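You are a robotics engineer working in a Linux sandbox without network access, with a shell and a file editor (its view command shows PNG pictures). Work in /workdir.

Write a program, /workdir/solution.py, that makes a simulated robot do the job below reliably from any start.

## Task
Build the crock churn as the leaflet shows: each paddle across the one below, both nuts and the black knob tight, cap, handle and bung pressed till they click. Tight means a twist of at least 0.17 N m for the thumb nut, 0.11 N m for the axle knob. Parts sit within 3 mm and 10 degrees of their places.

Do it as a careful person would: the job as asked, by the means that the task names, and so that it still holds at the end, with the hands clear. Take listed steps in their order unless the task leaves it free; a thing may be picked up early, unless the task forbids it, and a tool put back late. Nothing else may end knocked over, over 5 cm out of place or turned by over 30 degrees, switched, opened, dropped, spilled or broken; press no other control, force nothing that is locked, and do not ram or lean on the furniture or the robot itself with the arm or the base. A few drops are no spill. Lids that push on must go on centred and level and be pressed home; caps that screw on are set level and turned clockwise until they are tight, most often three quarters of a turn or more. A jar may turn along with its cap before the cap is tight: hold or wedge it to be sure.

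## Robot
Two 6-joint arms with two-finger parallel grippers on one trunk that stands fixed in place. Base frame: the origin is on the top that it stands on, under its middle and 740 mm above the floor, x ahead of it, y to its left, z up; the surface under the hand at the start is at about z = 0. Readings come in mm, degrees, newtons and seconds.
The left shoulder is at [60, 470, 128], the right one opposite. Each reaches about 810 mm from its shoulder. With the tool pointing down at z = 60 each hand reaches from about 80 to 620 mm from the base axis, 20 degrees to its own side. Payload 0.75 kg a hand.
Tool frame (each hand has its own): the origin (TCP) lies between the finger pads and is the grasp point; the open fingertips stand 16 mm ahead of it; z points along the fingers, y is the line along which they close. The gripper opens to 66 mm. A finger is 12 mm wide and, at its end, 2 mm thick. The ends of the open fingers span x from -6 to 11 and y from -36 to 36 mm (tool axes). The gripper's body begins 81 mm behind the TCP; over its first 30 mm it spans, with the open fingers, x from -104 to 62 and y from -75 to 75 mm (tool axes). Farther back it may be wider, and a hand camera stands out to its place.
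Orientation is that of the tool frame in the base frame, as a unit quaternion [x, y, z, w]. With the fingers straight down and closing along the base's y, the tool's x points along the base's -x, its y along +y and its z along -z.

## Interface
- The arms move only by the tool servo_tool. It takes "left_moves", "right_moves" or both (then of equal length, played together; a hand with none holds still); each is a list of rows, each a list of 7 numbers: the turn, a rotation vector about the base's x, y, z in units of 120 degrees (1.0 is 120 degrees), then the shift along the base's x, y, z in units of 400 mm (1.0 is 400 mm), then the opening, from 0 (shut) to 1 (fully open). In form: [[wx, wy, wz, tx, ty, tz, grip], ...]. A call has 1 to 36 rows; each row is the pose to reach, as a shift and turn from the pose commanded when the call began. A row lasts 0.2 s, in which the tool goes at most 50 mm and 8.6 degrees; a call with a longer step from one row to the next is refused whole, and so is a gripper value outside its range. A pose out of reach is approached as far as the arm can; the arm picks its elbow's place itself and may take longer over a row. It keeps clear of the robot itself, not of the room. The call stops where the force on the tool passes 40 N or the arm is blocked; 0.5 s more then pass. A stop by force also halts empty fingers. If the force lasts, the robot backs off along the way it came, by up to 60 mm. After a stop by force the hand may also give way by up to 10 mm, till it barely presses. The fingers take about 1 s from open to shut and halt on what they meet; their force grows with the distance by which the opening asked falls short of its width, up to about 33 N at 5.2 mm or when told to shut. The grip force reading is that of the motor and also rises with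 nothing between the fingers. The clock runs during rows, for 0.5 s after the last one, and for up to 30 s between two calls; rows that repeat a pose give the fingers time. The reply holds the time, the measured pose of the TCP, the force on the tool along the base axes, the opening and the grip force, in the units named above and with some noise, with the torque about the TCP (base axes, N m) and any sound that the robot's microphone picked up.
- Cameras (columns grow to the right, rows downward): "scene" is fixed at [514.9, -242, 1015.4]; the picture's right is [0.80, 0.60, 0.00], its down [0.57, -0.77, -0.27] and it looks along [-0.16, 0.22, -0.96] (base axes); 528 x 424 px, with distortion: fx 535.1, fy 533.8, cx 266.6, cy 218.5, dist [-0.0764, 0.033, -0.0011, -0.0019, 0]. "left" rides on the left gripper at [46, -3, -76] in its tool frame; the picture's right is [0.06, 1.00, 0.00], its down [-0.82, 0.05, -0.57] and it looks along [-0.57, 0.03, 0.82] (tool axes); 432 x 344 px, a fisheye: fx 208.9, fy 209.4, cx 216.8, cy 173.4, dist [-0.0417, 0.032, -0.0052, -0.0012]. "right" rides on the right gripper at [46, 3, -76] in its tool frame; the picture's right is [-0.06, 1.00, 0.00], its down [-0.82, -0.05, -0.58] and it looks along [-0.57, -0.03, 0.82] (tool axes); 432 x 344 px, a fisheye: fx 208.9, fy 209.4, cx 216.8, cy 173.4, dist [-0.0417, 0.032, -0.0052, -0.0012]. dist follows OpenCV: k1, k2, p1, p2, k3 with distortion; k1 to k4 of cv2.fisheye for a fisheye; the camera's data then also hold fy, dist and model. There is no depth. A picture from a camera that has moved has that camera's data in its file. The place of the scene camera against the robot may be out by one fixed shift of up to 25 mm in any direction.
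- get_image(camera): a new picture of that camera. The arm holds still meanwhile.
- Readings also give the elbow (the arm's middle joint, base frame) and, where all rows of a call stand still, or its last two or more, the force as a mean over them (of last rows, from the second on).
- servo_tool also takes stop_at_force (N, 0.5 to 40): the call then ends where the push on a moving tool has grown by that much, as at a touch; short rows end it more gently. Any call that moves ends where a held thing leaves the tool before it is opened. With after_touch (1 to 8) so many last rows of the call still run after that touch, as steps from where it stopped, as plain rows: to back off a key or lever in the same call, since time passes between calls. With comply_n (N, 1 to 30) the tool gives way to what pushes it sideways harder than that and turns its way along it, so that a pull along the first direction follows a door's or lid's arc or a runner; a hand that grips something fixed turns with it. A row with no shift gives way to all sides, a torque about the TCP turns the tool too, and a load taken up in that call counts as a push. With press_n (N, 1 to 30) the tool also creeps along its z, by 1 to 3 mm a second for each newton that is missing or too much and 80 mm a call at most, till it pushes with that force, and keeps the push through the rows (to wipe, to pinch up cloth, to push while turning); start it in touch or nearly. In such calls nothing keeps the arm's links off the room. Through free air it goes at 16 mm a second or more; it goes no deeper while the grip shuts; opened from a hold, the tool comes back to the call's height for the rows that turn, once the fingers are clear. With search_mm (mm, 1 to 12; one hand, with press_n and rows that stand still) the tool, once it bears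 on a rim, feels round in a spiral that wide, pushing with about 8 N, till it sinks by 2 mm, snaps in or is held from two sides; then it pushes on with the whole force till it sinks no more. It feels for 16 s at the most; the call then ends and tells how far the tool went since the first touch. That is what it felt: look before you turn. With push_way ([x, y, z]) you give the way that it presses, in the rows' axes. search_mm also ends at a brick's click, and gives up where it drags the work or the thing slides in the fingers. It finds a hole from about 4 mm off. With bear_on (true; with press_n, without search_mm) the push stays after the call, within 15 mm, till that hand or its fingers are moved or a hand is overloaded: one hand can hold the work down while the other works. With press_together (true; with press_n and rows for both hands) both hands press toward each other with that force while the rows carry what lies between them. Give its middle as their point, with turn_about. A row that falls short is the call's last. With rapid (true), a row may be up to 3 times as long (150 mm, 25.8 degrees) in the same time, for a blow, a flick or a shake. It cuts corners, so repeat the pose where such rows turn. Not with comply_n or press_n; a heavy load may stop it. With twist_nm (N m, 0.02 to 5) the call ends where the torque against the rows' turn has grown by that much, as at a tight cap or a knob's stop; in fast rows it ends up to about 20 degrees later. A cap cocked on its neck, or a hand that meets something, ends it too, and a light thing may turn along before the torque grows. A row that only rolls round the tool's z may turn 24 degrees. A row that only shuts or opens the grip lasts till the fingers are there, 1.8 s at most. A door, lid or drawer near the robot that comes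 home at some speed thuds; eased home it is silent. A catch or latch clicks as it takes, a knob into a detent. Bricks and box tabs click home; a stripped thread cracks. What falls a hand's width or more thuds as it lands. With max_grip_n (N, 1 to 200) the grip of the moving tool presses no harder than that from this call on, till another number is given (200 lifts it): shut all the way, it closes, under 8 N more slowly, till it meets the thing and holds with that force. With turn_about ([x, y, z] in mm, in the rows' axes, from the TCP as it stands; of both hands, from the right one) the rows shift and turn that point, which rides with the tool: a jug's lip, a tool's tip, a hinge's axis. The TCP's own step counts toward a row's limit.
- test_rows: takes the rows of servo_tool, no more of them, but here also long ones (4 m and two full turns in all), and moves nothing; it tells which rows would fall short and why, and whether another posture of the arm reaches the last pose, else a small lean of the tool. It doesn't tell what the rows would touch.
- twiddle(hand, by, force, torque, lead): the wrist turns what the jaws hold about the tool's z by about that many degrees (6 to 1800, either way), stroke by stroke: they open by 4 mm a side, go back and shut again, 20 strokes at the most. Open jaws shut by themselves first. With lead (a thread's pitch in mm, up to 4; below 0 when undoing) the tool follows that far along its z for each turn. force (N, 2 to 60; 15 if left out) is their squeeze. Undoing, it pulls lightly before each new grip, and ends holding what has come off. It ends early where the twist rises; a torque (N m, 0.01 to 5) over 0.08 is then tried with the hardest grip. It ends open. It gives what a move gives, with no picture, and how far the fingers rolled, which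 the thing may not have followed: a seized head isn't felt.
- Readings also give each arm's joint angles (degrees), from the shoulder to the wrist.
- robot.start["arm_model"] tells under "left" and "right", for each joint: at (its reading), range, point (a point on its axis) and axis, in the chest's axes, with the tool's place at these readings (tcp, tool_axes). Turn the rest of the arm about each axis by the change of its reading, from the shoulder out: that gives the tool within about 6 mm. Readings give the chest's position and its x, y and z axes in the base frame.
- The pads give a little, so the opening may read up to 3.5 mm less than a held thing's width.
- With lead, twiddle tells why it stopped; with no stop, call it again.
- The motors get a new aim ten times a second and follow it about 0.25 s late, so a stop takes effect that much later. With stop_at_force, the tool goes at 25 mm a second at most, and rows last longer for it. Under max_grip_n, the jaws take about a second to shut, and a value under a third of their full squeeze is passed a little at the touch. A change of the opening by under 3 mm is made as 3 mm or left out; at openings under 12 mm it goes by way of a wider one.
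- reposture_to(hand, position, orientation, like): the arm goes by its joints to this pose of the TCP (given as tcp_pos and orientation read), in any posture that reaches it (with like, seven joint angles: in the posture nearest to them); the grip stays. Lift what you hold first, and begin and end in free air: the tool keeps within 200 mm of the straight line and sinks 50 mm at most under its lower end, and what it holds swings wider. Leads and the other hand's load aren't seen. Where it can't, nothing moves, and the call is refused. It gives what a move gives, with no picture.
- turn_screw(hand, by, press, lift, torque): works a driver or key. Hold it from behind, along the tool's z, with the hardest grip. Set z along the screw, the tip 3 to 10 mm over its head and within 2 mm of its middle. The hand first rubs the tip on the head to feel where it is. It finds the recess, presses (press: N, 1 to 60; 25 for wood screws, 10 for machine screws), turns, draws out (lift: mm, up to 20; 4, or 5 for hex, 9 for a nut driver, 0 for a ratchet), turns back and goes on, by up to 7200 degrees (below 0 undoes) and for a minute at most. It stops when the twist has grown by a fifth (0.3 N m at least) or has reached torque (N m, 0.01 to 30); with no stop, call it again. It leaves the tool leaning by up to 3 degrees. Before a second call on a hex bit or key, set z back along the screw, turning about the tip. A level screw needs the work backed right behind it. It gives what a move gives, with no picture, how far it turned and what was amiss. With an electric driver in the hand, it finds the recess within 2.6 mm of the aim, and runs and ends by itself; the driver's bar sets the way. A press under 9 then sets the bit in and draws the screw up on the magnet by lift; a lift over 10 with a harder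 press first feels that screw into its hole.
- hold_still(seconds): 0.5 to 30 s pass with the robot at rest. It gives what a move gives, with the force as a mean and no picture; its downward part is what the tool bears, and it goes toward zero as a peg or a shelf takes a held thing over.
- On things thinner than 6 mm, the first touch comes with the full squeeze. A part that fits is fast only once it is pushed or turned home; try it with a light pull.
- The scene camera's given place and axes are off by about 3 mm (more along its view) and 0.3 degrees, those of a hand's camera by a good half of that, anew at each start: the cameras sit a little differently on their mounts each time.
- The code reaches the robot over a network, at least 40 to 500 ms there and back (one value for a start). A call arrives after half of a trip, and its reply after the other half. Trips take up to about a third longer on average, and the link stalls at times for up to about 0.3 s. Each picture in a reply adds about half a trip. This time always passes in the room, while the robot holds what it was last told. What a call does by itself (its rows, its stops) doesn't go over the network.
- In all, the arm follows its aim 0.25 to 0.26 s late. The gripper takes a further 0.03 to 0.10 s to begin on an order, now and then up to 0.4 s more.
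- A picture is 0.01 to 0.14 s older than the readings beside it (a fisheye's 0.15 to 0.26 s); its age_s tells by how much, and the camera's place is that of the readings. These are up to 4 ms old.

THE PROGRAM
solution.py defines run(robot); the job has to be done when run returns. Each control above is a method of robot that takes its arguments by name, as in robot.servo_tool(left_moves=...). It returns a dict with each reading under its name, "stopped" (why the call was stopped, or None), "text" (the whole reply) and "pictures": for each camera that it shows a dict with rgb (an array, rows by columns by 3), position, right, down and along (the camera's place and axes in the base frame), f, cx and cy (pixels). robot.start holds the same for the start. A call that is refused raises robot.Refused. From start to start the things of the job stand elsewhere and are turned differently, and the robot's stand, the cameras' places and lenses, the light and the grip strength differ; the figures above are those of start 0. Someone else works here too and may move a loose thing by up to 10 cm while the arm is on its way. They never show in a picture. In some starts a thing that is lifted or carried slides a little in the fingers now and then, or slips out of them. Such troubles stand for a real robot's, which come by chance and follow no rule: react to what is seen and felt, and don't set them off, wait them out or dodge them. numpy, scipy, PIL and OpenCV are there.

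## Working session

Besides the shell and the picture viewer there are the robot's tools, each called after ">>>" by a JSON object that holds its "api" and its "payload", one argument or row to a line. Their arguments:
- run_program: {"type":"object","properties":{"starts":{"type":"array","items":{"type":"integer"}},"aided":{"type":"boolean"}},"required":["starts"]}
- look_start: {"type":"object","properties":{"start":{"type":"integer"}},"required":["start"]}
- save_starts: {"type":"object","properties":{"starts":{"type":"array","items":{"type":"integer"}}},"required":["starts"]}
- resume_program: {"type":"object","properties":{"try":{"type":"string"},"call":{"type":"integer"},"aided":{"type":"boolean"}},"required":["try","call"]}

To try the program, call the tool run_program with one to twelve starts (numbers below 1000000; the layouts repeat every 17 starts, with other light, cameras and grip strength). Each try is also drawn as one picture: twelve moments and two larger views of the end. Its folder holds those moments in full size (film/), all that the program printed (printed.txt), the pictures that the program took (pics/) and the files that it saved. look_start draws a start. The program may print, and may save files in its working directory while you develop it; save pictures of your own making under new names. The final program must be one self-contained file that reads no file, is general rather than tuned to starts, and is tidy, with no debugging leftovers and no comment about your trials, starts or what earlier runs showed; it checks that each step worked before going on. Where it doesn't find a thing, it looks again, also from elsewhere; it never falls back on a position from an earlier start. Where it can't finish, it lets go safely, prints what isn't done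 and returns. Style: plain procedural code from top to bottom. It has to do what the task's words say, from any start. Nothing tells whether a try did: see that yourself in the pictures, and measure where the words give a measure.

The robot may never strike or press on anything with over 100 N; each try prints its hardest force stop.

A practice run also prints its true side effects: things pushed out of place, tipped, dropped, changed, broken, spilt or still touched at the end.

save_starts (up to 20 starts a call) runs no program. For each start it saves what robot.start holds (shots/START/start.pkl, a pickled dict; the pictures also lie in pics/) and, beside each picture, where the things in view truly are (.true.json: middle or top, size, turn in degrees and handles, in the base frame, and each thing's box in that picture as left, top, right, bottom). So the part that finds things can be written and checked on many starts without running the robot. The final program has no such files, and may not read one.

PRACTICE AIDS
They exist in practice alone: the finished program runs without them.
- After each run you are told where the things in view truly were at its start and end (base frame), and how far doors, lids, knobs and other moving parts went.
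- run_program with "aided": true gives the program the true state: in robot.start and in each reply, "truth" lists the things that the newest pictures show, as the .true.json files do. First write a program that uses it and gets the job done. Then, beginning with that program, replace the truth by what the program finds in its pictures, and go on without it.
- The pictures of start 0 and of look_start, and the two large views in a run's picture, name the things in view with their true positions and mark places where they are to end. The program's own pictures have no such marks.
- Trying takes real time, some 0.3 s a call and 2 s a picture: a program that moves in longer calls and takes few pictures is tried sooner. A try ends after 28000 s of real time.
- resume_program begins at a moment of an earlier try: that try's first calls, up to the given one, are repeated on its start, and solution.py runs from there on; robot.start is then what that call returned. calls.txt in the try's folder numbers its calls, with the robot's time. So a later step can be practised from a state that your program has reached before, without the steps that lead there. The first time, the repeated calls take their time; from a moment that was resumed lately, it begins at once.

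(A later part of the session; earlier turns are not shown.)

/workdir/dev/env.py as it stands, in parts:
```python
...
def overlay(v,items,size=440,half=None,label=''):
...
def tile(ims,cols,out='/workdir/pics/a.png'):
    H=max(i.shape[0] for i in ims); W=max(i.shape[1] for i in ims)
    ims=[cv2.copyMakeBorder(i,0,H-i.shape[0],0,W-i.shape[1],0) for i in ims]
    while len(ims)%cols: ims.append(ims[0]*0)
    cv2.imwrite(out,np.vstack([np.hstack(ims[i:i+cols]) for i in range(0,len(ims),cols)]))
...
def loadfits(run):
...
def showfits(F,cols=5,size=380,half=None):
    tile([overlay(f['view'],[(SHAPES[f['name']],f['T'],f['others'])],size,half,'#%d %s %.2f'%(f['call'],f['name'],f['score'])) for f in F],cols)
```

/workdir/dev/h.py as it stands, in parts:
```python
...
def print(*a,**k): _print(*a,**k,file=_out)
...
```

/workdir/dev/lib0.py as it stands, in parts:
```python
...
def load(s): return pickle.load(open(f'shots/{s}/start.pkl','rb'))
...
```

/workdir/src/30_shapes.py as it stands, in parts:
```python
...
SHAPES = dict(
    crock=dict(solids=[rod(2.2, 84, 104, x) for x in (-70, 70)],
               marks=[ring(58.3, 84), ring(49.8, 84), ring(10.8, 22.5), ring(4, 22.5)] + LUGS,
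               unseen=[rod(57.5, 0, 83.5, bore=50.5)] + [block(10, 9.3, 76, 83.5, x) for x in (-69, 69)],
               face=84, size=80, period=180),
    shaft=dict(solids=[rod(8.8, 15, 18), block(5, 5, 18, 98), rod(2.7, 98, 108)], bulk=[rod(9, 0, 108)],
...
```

View /workdir/runs/017_start0/film.png

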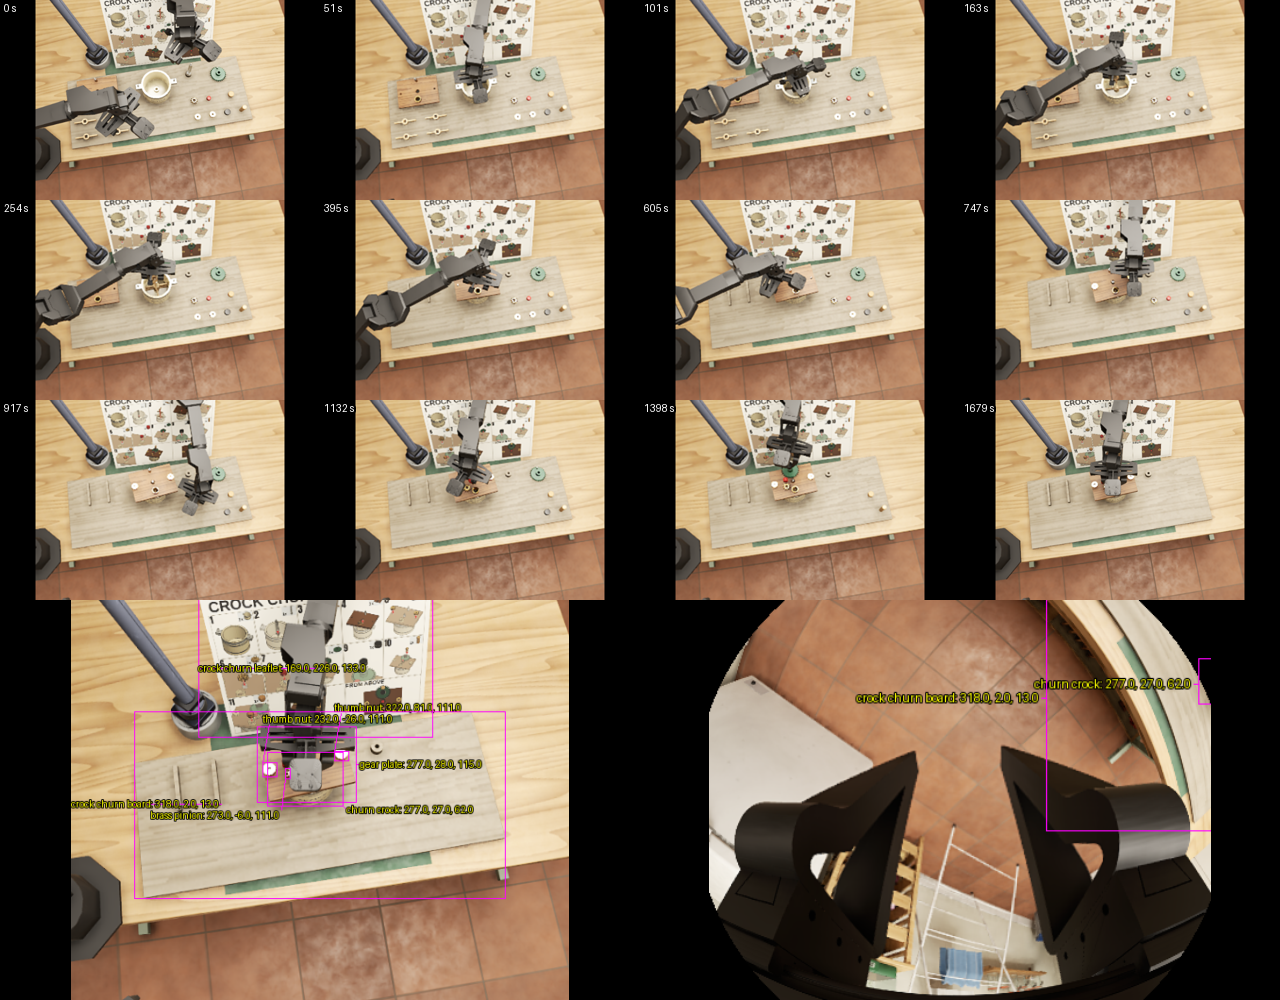

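```bash
cd /workdir && sed -n '330,403p' runs/017_start0/trace.txt | grep -v "roll by -\|set_jaws" | cut -c1-150 | awk 'NR<12 || NR>35'; echo ...; sed -n '575,660p' runs/017_start0/trace.txt | grep -v "roll by -\|set_jaws" | cut -c1-150
```

```text
 574.6 #343 see_landmark 0.33 [280.6  26.7  51.4   7.7]
 574.6 #343 see_built nut 0.69 [-72.2 0.6 95.8 | tilt 1.1 0.2 yaw -0.0]
 576.6 #344 straddle tool [-72.7 -0.2 117.7 | tilt -2.0 -0.9 yaw -9.2] TRUTH nut [-69.2   0.4] yaw -122 tilt 0 z [ 97. 109.]; nut [ 196.2 crock [281. 
 579.1 #346 roll by 11 roll -144.7 Tz 0.14 gap 22.5 gf 19.6 tool [-72.6 0.8 117.6 | tilt -1.8 -0.7 yaw -19.6] 
 580.0 #347 roll by 11 roll -133.9 Tz 0.15 gap 22.5 gf 18.7 tool [-72.4 1.2 117.6 | tilt -1.8 -0.7 yaw -30.3] 
 580.9 #348 roll by 11 roll -122.5 Tz 0.14 gap 22.5 gf 19.7 tool [-72.0 1.7 117.7 | tilt -1.8 -0.6 yaw -41.8] 
 581.7 #349 roll by 11 roll -111.8 Tz 0.14 gap 22.5 gf 19.4 tool [-71.7 2.0 117.7 | tilt -1.8 -0.5 yaw -52.5] 
 582.6 #350 roll by 11 roll -100.9 Tz 0.16 gap 22.5 gf 19.5 tool [-71.6 2.1 117.5 | tilt -1.6 -0.5 yaw -63.3] 
 583.4 #351 roll by 11 roll -89.8 Tz 0.14 gap 22.5 gf 19.7 tool [-71.2 2.3 117.5 | tilt -1.5 -0.4 yaw -74.5] 
 584.3 #352 roll by 11 roll -79.0 Tz 0.16 gap 22.5 gf 19.0 tool [-70.8 2.4 117.4 | tilt -1.3 -0.4 yaw -85.2] 
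 585.2 #353 roll by 11 roll -68.0 Tz 0.14 gap 22.5 gf 19.3 tool [-70.4 2.4 117.3 | tilt -1.2 -0.4 yaw -96.2] 
 614.3 #382 roll by 11 roll -133.6 Tz 0.09 gap 22.5 gf 19.3 tool [-75.1 1.4 118.5 | tilt -2.2 -0.4 yaw -31.3] 
 615.2 #383 roll by 11 roll -122.9 Tz 0.15 gap 22.5 gf 19.1 tool [-75.0 1.6 118.5 | tilt -2.2 -0.3 yaw -42.0] 
 616.0 #384 roll by 11 roll -112.0 Tz 0.13 gap 22.5 gf 18.9 tool [-74.9 1.7 118.5 | tilt -2.1 -0.3 yaw -52.9] 
 616.9 #385 roll by 11 roll -101.0 Tz 0.17 gap 22.5 gf 19.0 tool [-74.8 1.7 118.4 | tilt -2.1 -0.3 yaw -63.9] 
 617.8 #386 roll by 11 roll -89.8 Tz 0.13 gap 22.5 gf 18.8 tool [-74.3 1.8 118.3 | tilt -2.0 -0.4 yaw -75.0] 
 618.8 #387 roll by 11 roll -78.9 Tz 0.13 gap 22.5 gf 19.2 tool [-74.1 1.8 118.2 | tilt -1.9 -0.4 yaw -85.9] 
 619.7 #388 roll by 11 roll -68.0 Tz 0.13 gap 22.5 gf 18.4 tool [-73.9 1.7 118.2 | tilt -1.9 -0.4 yaw -96.8] 
 620.5 #389 roll by 11 roll -57.0 Tz 0.14 gap 22.3 gf 18.9 tool [-73.6 1.3 118.2 | tilt -1.8 -0.4 yaw -107.8] 
 621.4 #390 roll by 11 roll -45.9 Tz 0.15 gap 22.3 gf 18.8 tool [-73.6 1.1 118.1 | tilt -1.7 -0.4 yaw -118.9] 
 622.2 #391 roll by 11 roll -35.1 Tz 0.14 gap 22.3 gf 18.4 tool [-73.3 1.0 118.0 | tilt -1.7 -0.3 yaw -129.8] 
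 623.1 #392 roll by 11 roll -24.0 Tz 0.16 gap 22.3 gf 19.1 tool [-73.6 0.6 117.9 | tilt -1.9 -0.5 yaw -140.8] 
 624.1 #393 roll by 11 roll -12.9 Tz 0.16 gap 22.3 gf 18.8 tool [-73.4 0.5 118.0 | tilt -1.8 -0.4 yaw -152.0] 
 624.9 #394 roll by 11 roll -1.9 Tz 0.19 gap 22.3 gf 17.9 tool [-73.2 0.1 118.1 | tilt -1.8 -0.5 yaw -163.1] 
 625.8 #395 roll by 11 roll 9.0 Tz 0.14 gap 22.3 gf 18.4 tool [-73.2 -0.3 118.1 | tilt -1.9 -0.5 yaw -174.0] 
 626.7 #396 roll by 11 roll 19.8 Tz 0.14 gap 22.3 gf 18.4 tool [-73.3 -0.6 118.1 | tilt -1.9 -0.5 yaw 175.1] 
 627.5 #397 roll by 11 roll 30.9 Tz 0.16 gap 22.3 gf 18.9 tool [-73.1 -0.9 118.1 | tilt -2.0 -0.5 yaw 164.0] 
 628.4 #398 roll by 11 roll 42.1 Tz 0.15 gap 22.3 gf 18.3 tool [-73.3 -1.2 118.1 | tilt -2.0 -0.6 yaw 152.9] 
 629.2 #399 roll by 11 roll 52.9 Tz 0.15 gap 22.3 gf 18.5 tool [-73.8 -1.4 118.3 | tilt -2.1 -0.6 yaw 142.0] 
 630.1 #400 roll by 11 roll 64.1 Tz 0.13 gap 22.3 gf 19.3 tool [-74.0 -1.6 118.3 | tilt -2.3 -0.7 yaw 130.8] 
 631.0 #401 roll by 11 roll 75.3 Tz 0.13 gap 22.3 gf 18.9 tool [-74.2 -1.7 118.3 | tilt -2.4 -0.8 yaw 119.7] 
 631.8 #402 roll by 11 roll 86.0 Tz 0.16 gap 22.3 gf 18.7 tool [-74.3 -1.9 118.3 | tilt -2.5 -0.7 yaw 108.8] 
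 632.7 #403 roll by 11 roll 96.6 Tz 0.25 gap 22.3 gf 18.8 tool [-74.6 -1.9 118.3 | tilt -2.5 -0.8 yaw 98.3] 
 633.5 #404 roll by 3 roll 99.8 Tz 0.32 gap 22.3 gf 19.0 tool [-74.7 -1.8 118.3 | tilt -2.6 -0.8 yaw 95.2] 
 634.4 #405 roll by 3 roll 102.6 Tz 0.34 gap 22.3 gf 18.6 tool [-74.7 -1.7 118.3 | tilt -2.6 -0.8 yaw 92.3] 
 635.3 #406 roll by 3 roll 105.6 Tz 0.38 gap 22.5 gf 19.2 tool [-75.1 -1.3 118.2 | tilt -2.6 -0.6 yaw 89.3] 
 638.6 #408 go right miss [-1.1  0.9 -0.2] F [3.3, 5.9, -1.6]  
TRUTH nut [-69.8   0. ] yaw 24 tilt 0 z [ 95. 107.]; nut [ 202.7 -165.2] yaw -6 tilt 0 z [ 0. 12.]
 638.6 #409 see_landmark 0.30 [280.5  28.2  51.9   7.7]
== CHECKPOINT nut call 410 t 640.0
----- 7 nut
...
 860.9 #579 roll by 11 roll -78.7 Tz 0.16 gap 22.3 gf 19.1 tool [70.0 0.0 114.2 | tilt -0.1 0.3 yaw 150.1] 
 861.7 #580 roll by 11 roll -67.8 Tz 0.21 gap 22.3 gf 19.0 tool [70.3 0.2 114.0 | tilt -0.1 0.3 yaw 139.2] 
 862.6 #581 roll by 3 roll -64.7 Tz 0.18 gap 22.3 gf 19.1 tool [70.3 0.3 114.0 | tilt -0.1 0.3 yaw 136.2] 
 863.4 #582 roll by 11 roll -53.8 Tz 0.16 gap 22.3 gf 18.7 tool [70.6 0.5 114.0 | tilt -0.1 0.4 yaw 125.3] 
 864.3 #583 roll by 11 roll -42.7 Tz 0.20 gap 22.3 gf 19.3 tool [70.5 0.9 113.9 | tilt -0.0 0.4 yaw 114.1] 
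 865.1 #584 roll by 3 roll -39.8 Tz 0.21 gap 22.3 gf 18.7 tool [70.6 0.8 113.9 | tilt -0.0 0.5 yaw 111.2] 
 866.0 #585 roll by 3 roll -36.5 Tz 0.20 gap 22.3 gf 19.0 tool [70.7 0.9 113.9 | tilt 0.1 0.5 yaw 107.9] 
 866.9 #586 roll by 3 roll -33.8 Tz 0.18 gap 22.3 gf 18.8 tool [70.7 0.8 113.9 | tilt 0.0 0.4 yaw 105.2] 
 867.7 #587 roll by 11 roll -23.0 Tz 0.15 gap 22.3 gf 19.0 tool [71.0 0.8 113.8 | tilt 0.1 0.5 yaw 94.4] 
 868.6 #588 roll by 11 roll -12.0 Tz 0.17 gap 22.3 gf 18.6 tool [71.2 0.6 114.1 | tilt 0.2 0.4 yaw 83.3] 
 869.5 #589 roll by 11 roll -1.0 Tz 0.16 gap 22.3 gf 18.9 tool [71.5 0.6 114.1 | tilt 0.3 0.4 yaw 72.3] 
 870.3 #590 roll by 11 roll 9.9 Tz 0.15 gap 22.3 gf 18.8 tool [71.8 0.5 114.0 | tilt 0.3 0.3 yaw 61.4] 
 871.2 #591 roll by 11 roll 21.1 Tz 0.16 gap 22.3 gf 19.7 tool [72.2 0.1 113.7 | tilt 0.3 0.3 yaw 50.3] 
 872.0 #592 roll by 11 roll 32.0 Tz 0.20 gap 22.3 gf 19.1 tool [72.4 -0.1 113.7 | tilt 0.2 0.4 yaw 39.4] 
 872.9 #593 roll by 3 roll 35.6 Tz 0.11 gap 22.3 gf 18.7 tool [72.5 -0.2 113.7 | tilt 0.1 0.4 yaw 36.0] 
 874.0 #594 roll by 11 roll 46.4 Tz 0.16 gap 22.3 gf 18.9 tool [72.9 -0.2 113.9 | tilt 0.1 0.3 yaw 25.2] 
 874.8 #595 roll by 11 roll 56.8 Tz 0.17 gap 22.3 gf 19.4 tool [72.9 -0.5 113.9 | tilt 0.2 0.2 yaw 14.7] 
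 875.7 #596 roll by 11 roll 68.1 Tz 0.17 gap 22.3 gf 19.5 tool [72.9 -0.8 113.7 | tilt 0.2 0.1 yaw 3.4] 
 876.5 #597 roll by 11 roll 78.8 Tz 0.17 gap 22.3 gf 18.8 tool [72.9 -1.1 113.6 | tilt 0.2 0.1 yaw -7.3] 
 877.4 #598 roll by 11 roll 89.8 Tz 0.21 gap 22.3 gf 19.0 tool [72.8 -1.3 113.6 | tilt 0.1 0.1 yaw -18.2] 
 878.3 #599 roll by 3 roll 93.3 Tz 0.10 gap 22.3 gf 19.0 tool [72.7 -1.4 113.6 | tilt 0.1 0.0 yaw -21.8] 
 879.1 #600 roll by 11 roll 104.2 Tz 0.13 gap 22.3 gf 18.9 tool [72.7 -1.7 113.7 | tilt 0.0 -0.0 yaw -32.6] 
 880.0 #601 roll by 11 roll 115.0 Tz 0.18 gap 22.3 gf 18.9 tool [72.5 -1.8 113.7 | tilt -0.0 -0.0 yaw -43.4] 
 880.9 #602 roll by 11 roll 126.0 Tz 0.17 gap 22.3 gf 19.7 tool [72.3 -2.0 113.7 | tilt 0.1 -0.2 yaw -54.5] 
 881.7 #603 roll by 11 roll 136.9 Tz 0.15 gap 22.3 gf 19.2 tool [71.9 -2.1 113.6 | tilt 0.0 -0.2 yaw -65.4] 
 882.6 #604 roll by 11 roll 148.0 Tz 0.19 gap 22.3 gf 19.2 tool [71.7 -2.2 113.6 | tilt 0.1 -0.2 yaw -76.6] 
 883.5 #605 roll by 11 roll 158.7 Tz 0.31 gap 22.3 gf 19.2 tool [71.5 -1.9 113.7 | tilt -0.1 -0.1 yaw -87.2] 
 889.5 #610 see_landmark 0.78 [278.4  23.8  52.9   8.9]
 889.5 #610 see_built nut 0.76 [70.4 -0.2 94.0 | tilt 0.5 -0.0 yaw -0.0]
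 889.5 #610 straddle tool [71.1 -0.5 113.0 | tilt -0.2 0.3 yaw -134.3] TRUTH nut [-69.8   0. ] yaw 24 tilt 0 z [ 95. 107.]; nut [69.8 -0. crock [279. 
 892.1 #612 roll by 11 roll -145.0 Tz 0.39 gap 22.6 gf 20.3 tool [71.0 -0.8 111.9 | tilt -0.2 -0.1 yaw -143.5] 
 893.0 #613 roll by 3 roll -142.1 Tz 0.37 gap 22.9 gf 20.7 tool [70.9 -0.8 111.9 | tilt -0.2 -0.1 yaw -146.4] 
 896.3 #615 go left miss [-0.1 -0.9  1.1] F [-1.1, 3.5, -2.7]  
TRUTH nut [-69.8   0. ] yaw 24 tilt 0 z [ 95. 107.]; nut [69.8 -0. ] yaw -24 tilt 0 z [ 95. 107.]
 896.3 #616 see_landmark 0.79 [278.4  25.3  52.5   8.2]
== CHECKPOINT nut call 617 t 897.7
----- 8 pinion
 905.5 #619 travel left miss [ 0.3 -0.1 -3.3]
 905.5 #620 see_lying pinion True 0.74 [148.2 -89.1 0.0 | tilt 0.0 0.0 yaw -6.3]
 907.4 #621 come_above dq [-0.04 -0.13  0.05  0.3   0.25 -0.11]
 907.4 #622 see_lying pinion True 0.66 [148.3 -89.0 0.0 | tilt 0.0 0.0 yaw -7.2]
 913.9 #625 settle 0.41 askew [ 0.1 -0.1 -0. ]
 916.0 #626 dip 14.7 -> tool [149.9 -88.0 19.4 | tilt -3.8 -4.3 yaw 47.1] F [1.6, -1.7, -0.4] 
 919.3 #628 go left miss [ 0.2 -2.4 -0.3] F [8.9, -8.0, -1.8] [147.8 -92.2 29.1 | tilt 0.3 0.4 yaw -7.4] 
 919.3 #629 see_held pinion 0.67 [-0.08 -0.45 21.58] rot [ 4.8  0.4 56.2] gap 26.8
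 922.8 #630 travel left miss [0.8 0.8 1. ]
 922.8 #631 see_held pinion 0.68 [-0.3  -0.53 21.61] rot [ 3.8  0.4 56. ] gap 26.8
 922.8 #631 see_landmark 0.65 [278.3  24.5  52.2   8.3]
 922.8 #631 see_built shaft 0.31 [-0.4 -0.1 8.0 | tilt -2.5 -0.5 yaw 1.3]
 925.1 #632 come_above dq [-0.06  0.08 -0.31  0.09  0.45 -0.56]
 925.1 #633 see_held pinion 0.68 [-0.25 -0.59 21.39] rot [ 3.3  0.3 55.6] gap 26.8
 925.1 #633 see_landmark 0.70 [278.4  23.9  52.5   7.6]
 925.1 #633 see_built shaft 0.36 [-0.4 -0.1 8.0 | tilt -2.5 -0.5 yaw 1.3]
 935.7 #638 settle 0.37 askew [ 0.1 -0.4 -0. ]
 939.0 #639 dip 25.1 -> [-5.3 -3.3 112.7 | tilt -2.5 -0.1 yaw 1.4] F [-0.1, -0.5, 10.0] 
 941.2 #640 go left miss [0.2 0.  2.4] F [0.0, -0.6, -1.5] [-5.6 -1.2 138.3 | tilt -2.5 -0.3 yaw 1.2] 
 942.9 #641 come_above dq [-0.02 -0.    0.08  0.12 -0.09 -0.02]
 942.9 #642 see_held pinion 0.68 [-0.28 -0.55 21.34] rot [ 3.4 -0.1 54.7] gap 26.8
 942.9 #642 see_landmark 0.61 [278.4  23.7  52.6   7.9]
 942.9 #642 see_built shaft 0.36 [-0.4 -0.1 8.0 | tilt -2.5 -0.5 yaw 1.3]
 954.1 #647 settle 0.75 askew [ 0.2  0.1 -0. ]
 957.4 #648 dip 25.3 -> [-5.9 -3.9 112.2 | tilt -2.1 0.7 yaw 1.1] F [-3.9, 8.4, 7.1] 
 959.6 #649 go left miss [-0.2 -1.7  1.8] F [-4.8, 10.5, -5.5] [-6.1 -2.9 137.7 | tilt -2.5 -0.5 yaw 1.2] 
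 961.3 #650 come_above dq [-0.01 -0.   -0.32 -0.   -0.2  -0.01]
 961.3 #651 see_held pinion 0.69 [-0.16 -0.58 21.12] rot [ 4.2 -0.1 55. ] gap 26.8
 961.3 #651 see_landmark 0.70 [278.4  23.6  52.7   8. ]
 961.3 #651 see_built shaft 0.34 [-0.4 -0.1 8.0 | tilt -2.5 -0.5 yaw 1.3]
 964.2 #652 settle 0.16 askew [-0.1  0.1  0. ]
 967.3 #653 dip 22.8 -> [-4.4 -2.8 112.6 | tilt -2.1 0.4 yaw 1.6] F [0.3, -1.2, 11.5] 
 969.6 #654 go left miss [ 0.8 -1.1 -0.2] F [-5.3, 9.9, -5.4] [-4.6 -1.5 135.6 | tilt -2.6 -0.7 yaw 1.4] 
 971.2 #655 come_above dq [ 0.01 -0.12 -0.31 -0.02  0.19  0.05]
 971.2 #656 see_held pinion 0.67 [ 0.   -0.59 20.84] rot [ 4.2 -0.1 54.8] gap 26.8
 971.2 #656 see_landmark 0.65 [278.5  23.4  52.8   8.2]
 971.2 #656 see_built shaft 0.31 [-0.4 -0.1 8.0 | tilt -2.5 -0.5 yaw 1.3]
 971.2 #656 settle 0.38 askew [-0.1 -1.1 -0. ]
 974.8 #657 dip 25.9 -> [-6.6 -4.4 112.7 | tilt -2.4 -0.4 yaw 1.3] F [3.4, -6.7, 15.0] 
 977.1 #658 go left miss [-1.1 -1.2  1.3] F [2.9, -5.9, 0.1] [-7.4 -3.0 137.3 | tilt -2.4 -0.5 yaw 1.6] 
 978.7 #659 come_above dq [-0.06 -0.15 -0.14 -0.02  0.12 -0.22]
 978.7 #660 see_held pinion 0.65 [ 0.13 -0.6  20.62] rot [ 4.3 -0.1 54.7] gap 26.8
```

```bash
cd /workdir && sed -n '207,240p' runs/017_start2/trace.txt | grep -v "^  " | cut -c1-220; python - <<'E'
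import pickle
L=pickle.load(open('/workdir/runs/017_start2/log.pkl','rb'))
for i,(n,k,o) in enumerate(L):
    if o.get('stopped') or o.get('heard'): print(i,n,o.get('time_s'),o.get('stopped'),o.get('heard'))
L=pickle.load(open('/workdir/runs/017_start0/log.pkl','rb'))
for i,(n,k,o) in enumerate(L):
    if o.get('stopped') or o.get('heard'): print(i,n,o.get('time_s'),o.get('stopped'),o.get('heard'))
E
ls -la --time-style=full-iso runs/017_start*/trace.txt
```

```text
----- 5 plate
 405.1 #221 travel right miss [ 3.1 -2.1  2.7]
 405.1 #222 see_lying plate True 0.76 [-238.6 31.1 12.0 | tilt 0.0 0.0 yaw 0.2]
 407.7 #223 come_above dq [ 0.3  -0.22 -0.   -0.19  0.08  0.47]
 407.7 #224 see_lying plate True 0.74 [-239.1 30.2 12.0 | tilt 0.0 0.0 yaw 0.4]
 410.1 #225 settle 0.38 askew [-0.8  0.2  0. ]
 412.2 #226 dip 12.7 -> tool [-238.5 -5.7 43.0 | tilt -0.8 -0.3 yaw 90.8] F [-5.9, -3.7, -0.2] 
 413.4 #227 set_jaws 0.0 -> 25.4 
 415.5 #228 go right miss [ 2.2  1.3 -2.1] F [-0.4, -0.4, -5.1] [-236.7 30.7 37.3 | tilt -0.7 -0.7 yaw 0.4] 
 415.5 #229 see_held plate 0.31 [36.06  0.49 30.85] rot [ 0.3  0.8 90.4] gap 25.4
Traceback (most recent call last):
<run_path>.Trouble: the right arm was stopped on its way

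TRUTH plate [ -25.5 -120. ] yaw 95 tilt 37 z [  0. 132.]
 421.2 #232 set_jaws 36.0 -> 36.0 
 422.5 #233 set_jaws 34.0 -> 33.1 
 425.3 #234 go right miss [ 1.   0.8 13.5] F [-4.2, -6.9, -4.3]  
TRUTH plate [ -25.5 -120. ] yaw 95 tilt 37 z [  0. 132.]
 425.3 #235 see_landmark 0.70 [323.6 -64.4 134.4  10.5]
== CHECKPOINT plate call 236 t 426.7
 426.7 #237 see_built plate 0.17 [0.0 -0.0 84.5 | tilt 0.0 0.0 yaw -0.0]
230 servo_tool 419.7 stopped in row 15 (right hand): the held thing left the tool; the commanded pose is now the measured one None
569 servo_tool 942.8 None snap
956 servo_tool 1505.7 None snap
-rw-r--r-- 1 agent agent 80960 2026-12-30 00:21:38.205200684 +0000 runs/017_start0/trace.txt
-rw-r--r-- 1 agent agent  8248 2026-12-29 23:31:07.392210855 +0000 runs/017_start1/trace.txt
-rw-r--r-- 1 agent agent 43926 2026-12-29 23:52:44.025453233 +0000 runs/017_start2/trace.txt
```

```bash
cd /workdir && python - <<'E'
exec(open('dev/env.py').read())
L,F=loadfits('017_start2')
f=[x for x in F if x['call'] in (224,229) and x['name']=='plate']
ims=[overlay(x['view'],[(SHAPES['plate'],x['T'])],516,172,'#%d %.2f'%(x['call'],x['score'])) for x in f[-2:]]
for c in (224,229,231):
    print(c,[(t['centre'],t['tilt'],t['foot_top_z']) for t in L[c][2]['truth'] if t['name']=='gear plate'])
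ims.append(cv2.resize(L[231][2]['pictures']['right']['rgb'][...,::-1],None,fx=1.4,fy=1.4))
tile(ims,3)
k=L[230][1]; print(np.array(k['right_moves'])[:16].round(3)*[120,120,120,400,400,400,1])
E
grep -A9 -e "--- 5 plate" runs/017_start0/trace.txt | tail -2 | cut -c1-150; grep "see_held plate" runs/010_start*/printed.txt | cut -c1-150
```

```text
224 [([465.0, -254.0, 42.0], 0, [22.0, 63.0])]
229 [([464.0, -254.0, 57.0], 15, [22.0, 93.0])]
231 [([423.0, 3.0, 76.0], 37, [10.0, 142.0])]
[[   0.36   -0.6     0.      0.4     0.4    17.6     0.  ]
 [   0.36   -0.6     0.     -0.4    -0.4    40.8     0.  ]
 [   0.36   -0.6     0.     -1.6    -0.8    64.4     0.  ]
 [   0.36   -0.6     0.     -2.8    -1.6    87.6     0.  ]
 [  -0.36    0.6     0.12   -2.     -1.2    87.6     0.  ]
 [  -0.36    0.6     0.6   -12.     19.2    88.4     0.  ]
 [  -0.6     0.36    0.48  -26.8    48.4    90.      0.  ]
 [  -0.48    0.24    0.48  -44.8    77.6    91.6     0.  ]
 [  -0.6     0.12    0.36  -64.8   105.2    93.2     0.  ]
 [  -0.48    0.12    0.36  -86.8   132.     94.4     0.  ]
 [  -0.48   -0.12    0.24 -110.8   156.8    96.      0.  ]
 [  -0.36   -0.12    0.24 -136.8   180.     97.2     0.  ]
 [  -0.36   -0.24    0.12 -150.4   190.8    98.      0.  ]
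 [  -0.36   -0.24    0.12 -150.4   190.8    98.      0.  ]
 [  -0.36   -0.24    0.12 -150.4   190.8    98.      0.  ]
 [  -0.24   -0.24    0.12 -149.6   189.2   100.      0.  ]]
 366.0 #197 go right miss [-4.5 -3.9 -1.5] F [-0.8, -2.6, -3.4] [-243.0 25.5 39.5 | tilt 0.7 0.6 yaw 0.1] 
 366.0 #198 see_held plate 0.80 [-32.05  18.11  28.24] rot [   0.7    0.1 -119.2] gap 25.3
runs/010_start0/printed.txt: 266.3 #159 see_held plate 0.78 [-30.97  18.38  26.77] rot [  -0.3   -0.3 -120.2] gap 25.3
runs/010_start0/printed.txt: 270.5 #161 see_held plate 0.80 [-31.02  18.36  26.97] rot [  -0.    -0.3 -120.2] gap 25.3
runs/010_start0/printed.txt: 272.3 #163 see_held plate 0.81 [-30.97  18.38  26.92] rot [  -0.    -0.4 -120.2] gap 25.3
runs/010_start1/printed.txt: 332.7 #207 see_held plate 0.62 [36.07  0.27 28.03] rot [ 0.8  0.1 89.9] gap 25.4
runs/010_start1/printed.txt: 336.6 #209 see_held plate 0.71 [35.98  0.2  28.08] rot [ 0.6  0.2 89.9] gap 25.4
runs/010_start1/printed.txt: 338.3 #211 see_held plate 0.64 [36.11  0.04 27.72] rot [ 1.4  0.1 89.8] gap 25.4
```

View /workdir/pics/a.png

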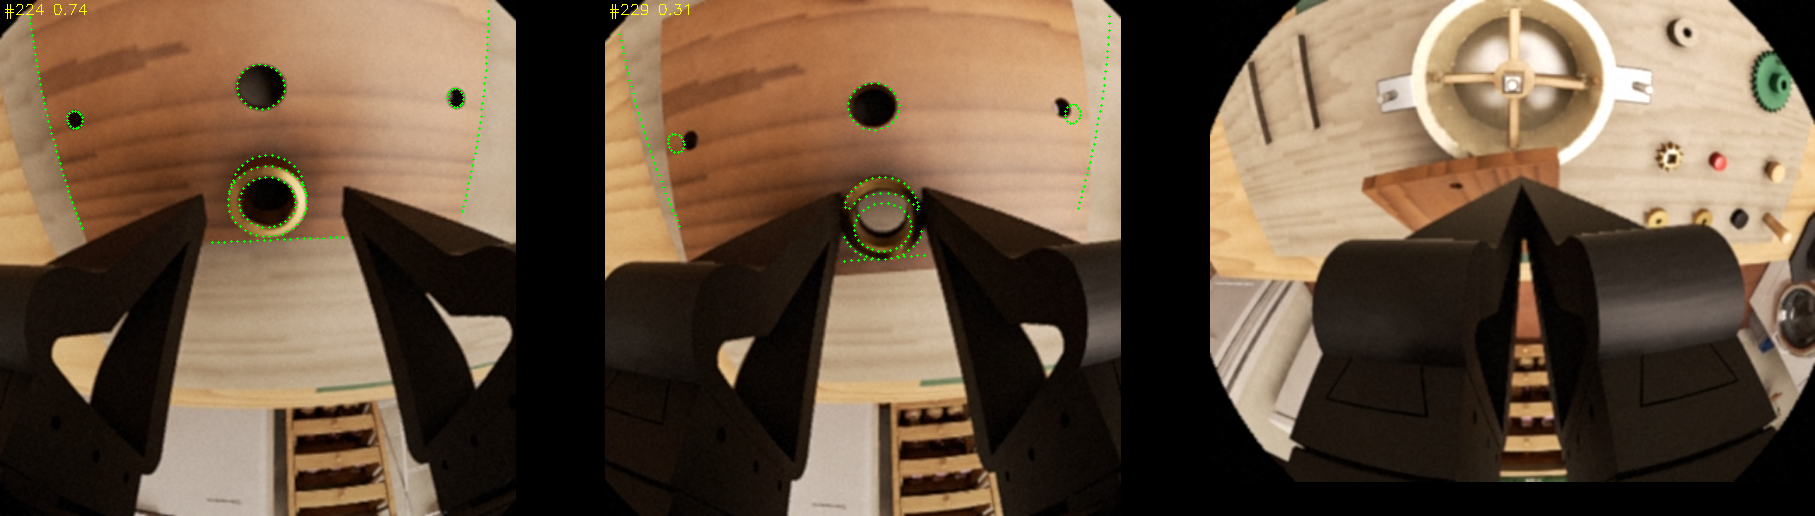

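```bash
cd /workdir && sed -n '801,852p;922,992p' runs/017_start0/trace.txt | grep -v "^    \|come_above\|travel\|^  File" | cut -c1-140; sed -n '495,569p' runs/017_start2/trace.txt | grep "dip\|bear\|TRUTH\|see_held" | cut -c1-150
```

```text
----- 10 wheel
1194.3 #780 see_lying wheel True 0.76 [286.9 -7.1 0.0 | tilt 0.0 0.0 yaw -5.4]
1196.3 #782 see_lying wheel True 0.76 [287.0 -7.6 0.0 | tilt 0.0 0.0 yaw -5.4]
1207.0 #787 settle 1.34 askew [ 0.   0.2 -0. ]
1209.2 #788 dip 16.8 -> tool [287.2 -6.6 27.0 | tilt 0.0 -0.1 yaw 84.9] F [1.3, -1.5, 0.5] 
1210.5 #789 set_jaws 0.0 -> 21.4 
1212.5 #790 go left miss [-0.5  4.2 -2.8] F [-4.8, 3.0, -4.4] [286.4 -3.9 26.1 | tilt 0.1 -0.8 yaw -5.3] 
1212.5 #791 see_held wheel 0.77 [-0.91 -0.83 27.91] rot [-1.  -0.3 91.4] gap 21.4
1216.7 #793 see_held wheel 0.70 [-0.73 -1.02 27.61] rot [-0.6 -1.  91.3] gap 21.4
1216.7 #793 see_landmark 0.62 [279.2  20.2  52.9  11.6]
1218.8 #795 see_held wheel 0.70 [-0.92 -1.   27.8 ] rot [-0.8 -1.  91.4] gap 21.4
1218.8 #795 see_landmark 0.65 [279.5  20.1  52.9  11.6]
1221.1 #796 settle 0.19 askew [-0.2 -0.4 -0. ]
1224.1 #797 dip 20.1 -> [1.5 47.4 107.6 | tilt 0.3 -0.6 yaw 0.1] F [-0.2, 2.2, -1.9] 
1226.5 #798 go left miss [ 0.1 -0.1  4. ] F [2.1, -2.7, 6.4] [1.7 47.2 94.1 | tilt 0.2 -0.5 yaw 0.1] 
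1228.2 #799 go left miss [0.5 0.5 4. ] F [3.1, -6.9, 3.8] [1.6 46.8 94.1 | tilt 0.8 0.9 yaw 0.0] 
1229.3 #800 set_jaws 29.6 -> 29.5 
1231.7 #801 go left miss [0.3 0.  2.6] F [1.3, -2.5, -0.2]  
TRUTH wheel [-0.1 45.6] yaw 0 tilt 0 z [ 95. 117.]
1231.7 #802 see_landmark 0.74 [279.6  20.2  52.9  11.7]
== CHECKPOINT wheel call 803 t 1233.1
----- 11 knob
1237.7 #806 see_lying knob True 0.77 [267.0 -174.0 0.0 | tilt 0.0 0.0 yaw -6.8]
1239.6 #808 see_lying knob True 0.77 [267.4 -173.6 0.0 | tilt 0.0 0.0 yaw -6.8]
1250.2 #813 settle 0.89 askew [ 0.1  0.5 -0.1]
1252.7 #814 dip 16.1 -> tool [266.7 -169.6 21.7 | tilt 4.3 -28.9 yaw 97.5] F [-0.8, 1.2, -0.4] 
1254.0 #815 set_jaws 0.0 -> 23.2 
1256.0 #816 go left miss [-1.   2.3 -1.3] F [-2.5, 0.1, -2.1] [266.0 -170.0 27.1 | tilt 0.7 -0.7 yaw -6.5] 
1256.0 #817 see_held knob 0.80 [ 7.89 -0.81 20.67] rot [ 29.7  -1.1 100.9] gap 23.2
1261.1 #819 go left miss [ 0.2  1.2 -0.8] F [-0.1, 1.0, -1.0] [262.5 -13.5 3.1 | tilt -0.1 -0.4 yaw -7.9] 
1263.2 #820 go left miss [0.5 0.  2.7] F [-3.5, 3.1, -0.2] [262.7 -14.9 -0.3 | tilt -0.2 0.2 yaw -7.8] 
1264.2 #821 set_jaws 38.0 -> 38.2 
1266.5 #822 go left miss [-0.3 -1.7  4.5] F [2.6, -3.6, -1.8]  
1269.0 #824 see_lying knob True 0.73 [262.6 -15.1 0.0 | tilt 0.0 0.0 yaw -7.8]
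1271.0 #826 see_lying knob True 0.74 [262.7 -15.4 0.0 | tilt 0.0 0.0 yaw -7.7]
1273.3 #827 settle 0.21 askew [ 0.4 -0.  -0. ]
1275.4 #828 dip 14.7 -> tool [263.5 -15.4 18.4 | tilt 0.4 0.1 yaw 97.0] F [-9.4, 4.9, 1.1] 
1276.6 #829 set_jaws 0.0 -> 23.1 
1278.7 #830 go left miss [-0.  -1.3  0.7] F [0.0, 0.1, -1.5] [262.7 -16.7 30.3 | tilt 0.3 0.2 yaw -7.6] 
1278.7 #831 see_held knob 0.76 [ 1.11 -0.85 19.93] rot [  2.9  -1.8 104.6] gap 23.1
1282.2 #833 see_held knob 0.66 [ 1.02 -0.9  19.74] rot [ -0.2  -1.7 104.6] gap 23.1
1282.2 #833 see_landmark 0.70 [279.6  20.4  52.8  11.8]
----- 12 handle
1421.4 #910 see_lying handle True 0.61 [327.0 -183.1 0.0 | tilt 0.0 0.0 yaw -6.8]
1423.4 #912 see_lying handle True 0.63 [327.0 -182.3 0.0 | tilt 0.0 0.0 yaw -6.8]
1434.0 #917 settle 0.95 askew [-0.1 -0.4  0. ]
1436.6 #918 dip 24.6 -> tool [325.6 -176.5 40.4 | tilt 3.8 -27.7 yaw 99.0] F [-1.3, 1.4, 0.8] 
1437.8 #919 set_jaws 0.0 -> 14.8 
1440.1 #920 go left miss [ 1.1 -2.6 -3.8] F [10.8, -4.5, -1.8] [328.6 -186.5 30.0 | tilt -0.6 0.8 yaw -6.9] 
1440.1 #921 see_held handle 0.59 [15.43 -0.89 38.06] rot [ 28.   -0.3 103.3] gap 14.8
1445.7 #923 go left miss [-0.7 -1.2 -0.1] F [5.2, -4.1, -1.7] [273.0 -32.3 3.9 | tilt 0.3 -0.1 yaw -7.9] 
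1447.8 #924 go left miss [-0.2 -1.6  3.3] F [5.5, -3.4, 0.9] [273.7 -33.0 0.3 | tilt -0.0 0.3 yaw -8.1] 
1448.8 #925 set_jaws 32.0 -> 31.9 
1451.1 #926 go left miss [0.3 1.2 6.3] F [-0.8, -1.7, -0.8]  
1454.0 #928 see_lying handle True 0.64 [273.3 -30.4 0.0 | tilt 0.0 0.0 yaw -8.1]
1455.8 #930 see_lying handle True 0.63 [273.3 -30.7 0.0 | tilt 0.0 0.0 yaw -8.1]
1466.4 #935 settle 0.71 askew [ 0.2  0.1 -0. ]
1469.3 #936 dip 30.5 -> tool [273.3 -30.6 41.0 | tilt 0.2 -0.0 yaw 96.7] F [-3.7, 2.4, -0.5] 
1470.5 #937 set_jaws 0.0 -> 14.8 
1472.8 #938 go left miss [-0.4 -1.7 -0.3] F [3.5, -2.5, -1.3] [272.9 -32.5 30.8 | tilt 0.1 0.0 yaw -8.1] 
1472.8 #939 see_held handle 0.62 [ 0.33 -1.13 41.91] rot [ -0.6  -0.8 104.9] gap 14.8
1476.5 #941 see_held handle 0.56 [ 0.37 -1.14 41.78] rot [ -0.4  -0.6 104.8] gap 14.8
1476.5 #941 see_landmark 0.71 [276.9  23.7  51.   12. ]
1476.5 #941 see_built wheel 0.83 [1.1 46.3 93.2 | tilt 0.5 0.7 yaw -0.8]
1478.6 #943 see_held handle 0.54 [ 0.49 -1.24 41.44] rot [ -0.3  -0.7 104.7] gap 14.8
1478.6 #943 see_landmark 0.74 [277.1  23.8  51.   12. ]
1478.6 #943 see_built wheel 0.73 [1.1 46.3 93.2 | tilt 0.5 0.6 yaw -1.0]
1483.0 #945 settle 0.44 askew [ 0.3 -0.  -0. ]
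1495.6 #951 settle 0.86 askew [ 0.  -0.2 -0. ]
1498.3 #952 dip 16.2 -> [1.7 70.7 106.5 | tilt -0.0 -0.4 yaw -31.2] F [-3.8, 6.6, -2.2] 
1500.2 #953 bear_down 4 [1.4 70.4 105.0 | tilt -0.0 -0.4 yaw -31.2] F [0.5, -2.1, 3.9] gap 14.8 
1502.0 #954 bear_down 8 [1.7 71.2 103.0 | tilt -0.2 -0.7 yaw -31.2] F [-0.2, -3.4, 12.1] gap 14.8 
1503.9 #955 bear_down 12 [1.8 71.6 102.2 | tilt -0.3 -0.8 yaw -31.2] F [2.9, -5.3, 18.3] gap 14.8 
1505.7 #956 bear_down 16 [2.9 74.8 93.3 | tilt -0.8 -2.1 yaw -31.1] F [-0.2, -1.0, 14.2] gap 14.5 ['heard: snap']
1507.6 #957 bear_down 0 [3.2 74.7 93.4 | tilt -0.9 -2.0 yaw -31.1] F [-1.7, 2.6, -1.9] gap 14.5 
1508.7 #958 set_jaws 26.0 -> 25.6 
1510.9 #959 go left miss [ 1.1  1.2 -2.6] F [-0.3, 1.2, -2.7]  
TRUTH handle [ 0.4 69.5] yaw -27 tilt 0 z [103. 153.]
1510.9 #960 see_landmark 0.74 [277.2  23.8  51.   12.1]
== CHECKPOINT handle call 961 t 1512.3
----- 13 bung
1518.2 #964 see_lying bung True 0.69 [307.5 -102.5 0.0 | tilt 0.0 0.0 yaw -4.9]
1520.4 #966 see_lying bung True 0.68 [308.3 -104.1 0.0 | tilt 0.0 0.0 yaw -4.9]
1531.0 #971 settle 1.01 askew [ 0.4  0.7 -0. ]
1533.0 #972 dip 11.3 -> tool [308.2 -102.0 26.4 | tilt 1.5 -6.1 yaw 99.9] F [-5.3, 2.7, -0.4] 
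1534.3 #973 set_jaws 0.0 -> 22.3 
1536.5 #974 go left miss [-1.5  1.9 -2.1] F [-5.9, 3.4, -2.6] [306.8 -102.9 30.2 | tilt 0.5 -0.7 yaw -4.7] 
1536.5 #975 see_held bung 0.77 [ 3.37 -1.   27.44] rot [  6.   -0.7 106.2] gap 22.3
1540.5 #977 see_held bung 0.73 [ 3.61 -0.98 26.91] rot [  6.1  -0.7 106.3] gap 22.3
1540.5 #977 see_landmark 0.78 [276.6  24.3  51.   12.1]
1542.5 #979 see_held bung 0.75 [ 3.68 -0.88 26.74] rot [  6.   -0.4 106.5] gap 22.3
1542.5 #979 see_landmark 0.77 [276.7  25.   51.   12.3]
1553.1 #984 settle 0.72 askew [ 0.3  0.4 -0. ]
1555.4 #985 dip 10.0 -> [0.7 -36.3 104.2 | tilt 0.2 0.9 yaw -30.2] F [-1.8, 3.2, 6.5] 
1557.7 #986 go left miss [-0.3  0.  -1.6] F [-3.8, 7.1, -4.2] [1.1 -35.8 124.3 | tilt 0.3 0.9 yaw -30.1] 
1559.3 #988 see_held bung 0.76 [ 4.42 -0.99 27.45] rot [ 10.1  -0.5 106. ] gap 22.3
1559.3 #988 see_landmark 0.71 [276.4  25.2  51.1  12.3]
1570.5 #993 settle 0.97 askew [-0.3 -0.1  0.1]
1572.8 #994 dip 9.1 -> [0.7 -36.2 105.2 | tilt 1.0 0.9 yaw -30.0] F [-4.7, 9.3, -1.9] 
1575.1 #995 go left miss [ 1.3  1.  -3.3] F [0.6, -1.1, -1.8] [2.7 -34.7 122.5 | tilt 0.4 0.6 yaw -29.8] 
 802.7 #493 dip 14.6 -> tool [188.2 39.2 19.4 | tilt 0.3 -0.0 yaw 159.9] F [-1.3, -6.8, 1.0] 
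 806.0 #496 see_held pinion 0.72 [-0.14  0.49 20.94] rot [   0.7    0.2 -127.5] gap 26.9
 812.3 #499 see_held pinion 0.68 [-0.18  0.44 20.77] rot [  -0.     0.2 -127.4] gap 26.9
 814.4 #501 see_held pinion 0.69 [-0.18  0.46 20.63] rot [  -0.3    0.3 -126.8] gap 26.9
 828.2 #507 dip 26.2 -> [0.5 2.1 99.4 | tilt 1.5 -1.0 yaw 175.6] F [-3.4, -5.2, -1.4] 
TRUTH pinion [-0.7 -0.7] yaw 177 tilt 0 z [79. 91.]
 859.7 #525 dip 16.7 -> tool [215.3 -74.0 18.7 | tilt 0.1 0.2 yaw -15.2] F [-1.4, 2.4, 0.4] 
 863.0 #528 see_held cap 0.58 [ 0.37  0.01 19.02] rot [  0.2   0.3 -14.7] gap 16.8
 897.4 #544 dip 13.7 -> tool [186.8 38.7 20.0 | tilt -0.1 -0.4 yaw 121.0] F [-0.9, -3.4, 0.4] 
 900.7 #547 see_held cap 0.56 [ 0.44  0.44 20.35] rot [ -2.4   0.4 150.5] gap 16.6
 904.2 #549 see_held cap 0.62 [ 0.57  0.52 20.07] rot [ -2.    0.6 150.6] gap 16.6
 906.3 #551 see_held cap 0.61 [ 0.37  0.57 20.4 ] rot [ -2.6   0.9 150.5] gap 16.6
 919.9 #557 dip 13.6 -> [-0.5 -0.5 113.5 | tilt -0.1 0.2 yaw -44.2] F [-2.8, -3.7, 0.8] 
 923.9 #560 see_held cap 0.62 [ 0.2   0.59 20.59] rot [ -2.5   1.  150.5] gap 16.6
 937.2 #566 dip 16.5 -> [0.2 -2.4 109.8 | tilt -0.0 0.1 yaw -44.5] F [-1.5, -2.7, -0.1] 
 939.0 #567 bear_down 4 [0.3 -3.3 109.4 | tilt -0.2 0.3 yaw -44.5] F [-3.8, -5.2, 1.4] gap 16.6 
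 940.9 #568 bear_down 8 [0.3 -2.9 109.2 | tilt -0.3 0.2 yaw -44.5] F [-2.9, -5.1, 6.7] gap 16.6 
 942.8 #569 bear_down 12 [0.2 -3.0 108.0 | tilt -0.1 0.0 yaw -44.5] F [-3.5, -5.7, 12.5] gap 16.6 ['heard: snap']
 944.6 #570 bear_down 0 [0.6 -3.4 108.0 | tilt -0.1 0.0 yaw -44.5] F [-2.5, -3.2, -2.7] gap 16.6 
TRUTH cap [0. 0.] yaw -45 tilt 0 z [108. 122.]
```

```bash
cd /workdir && python - <<'E'
exec(open('dev/env.py').read())
L,F=loadfits('017_start0')
def last(name,calls):
    return [[x for x in F if x['call']==c and x['name']==name][-1] for c in calls]
seen={}
for f in F:
    if f['name'] in('wheel','knob','handle','bung','cap','pinion'): seen.setdefault(f['name'],[]).append(f['call'])
for k in seen: print(k,sorted(set(seen[k])))
import itertools
G=[]
for n in ('wheel','knob','handle','bung','cap'):
    cs=sorted(set(seen[n])); G+=last(n,[cs[1],cs[2],cs[4]])
G=[G[3*i+j] for j in range(3) for i in range(5)]
showfits(G,5,330,60)
E
```

```text
pinion [620, 622, 629, 631, 633, 642, 651, 656, 660, 666, 675, 684, 692]
cap [700, 702, 707, 709, 711, 717, 726, 735, 744, 753, 761, 767, 772]
wheel [780, 782, 791, 793, 795, 941, 943]
knob [806, 808, 817, 824, 826, 831, 833, 835, 844, 853, 862, 871, 880, 886, 895, 901]
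handle [910, 912, 921, 928, 930, 939, 941, 943]
bung [964, 966, 975, 977, 979, 988, 997, 1002, 1011, 1020, 1029, 1038, 1047]
```

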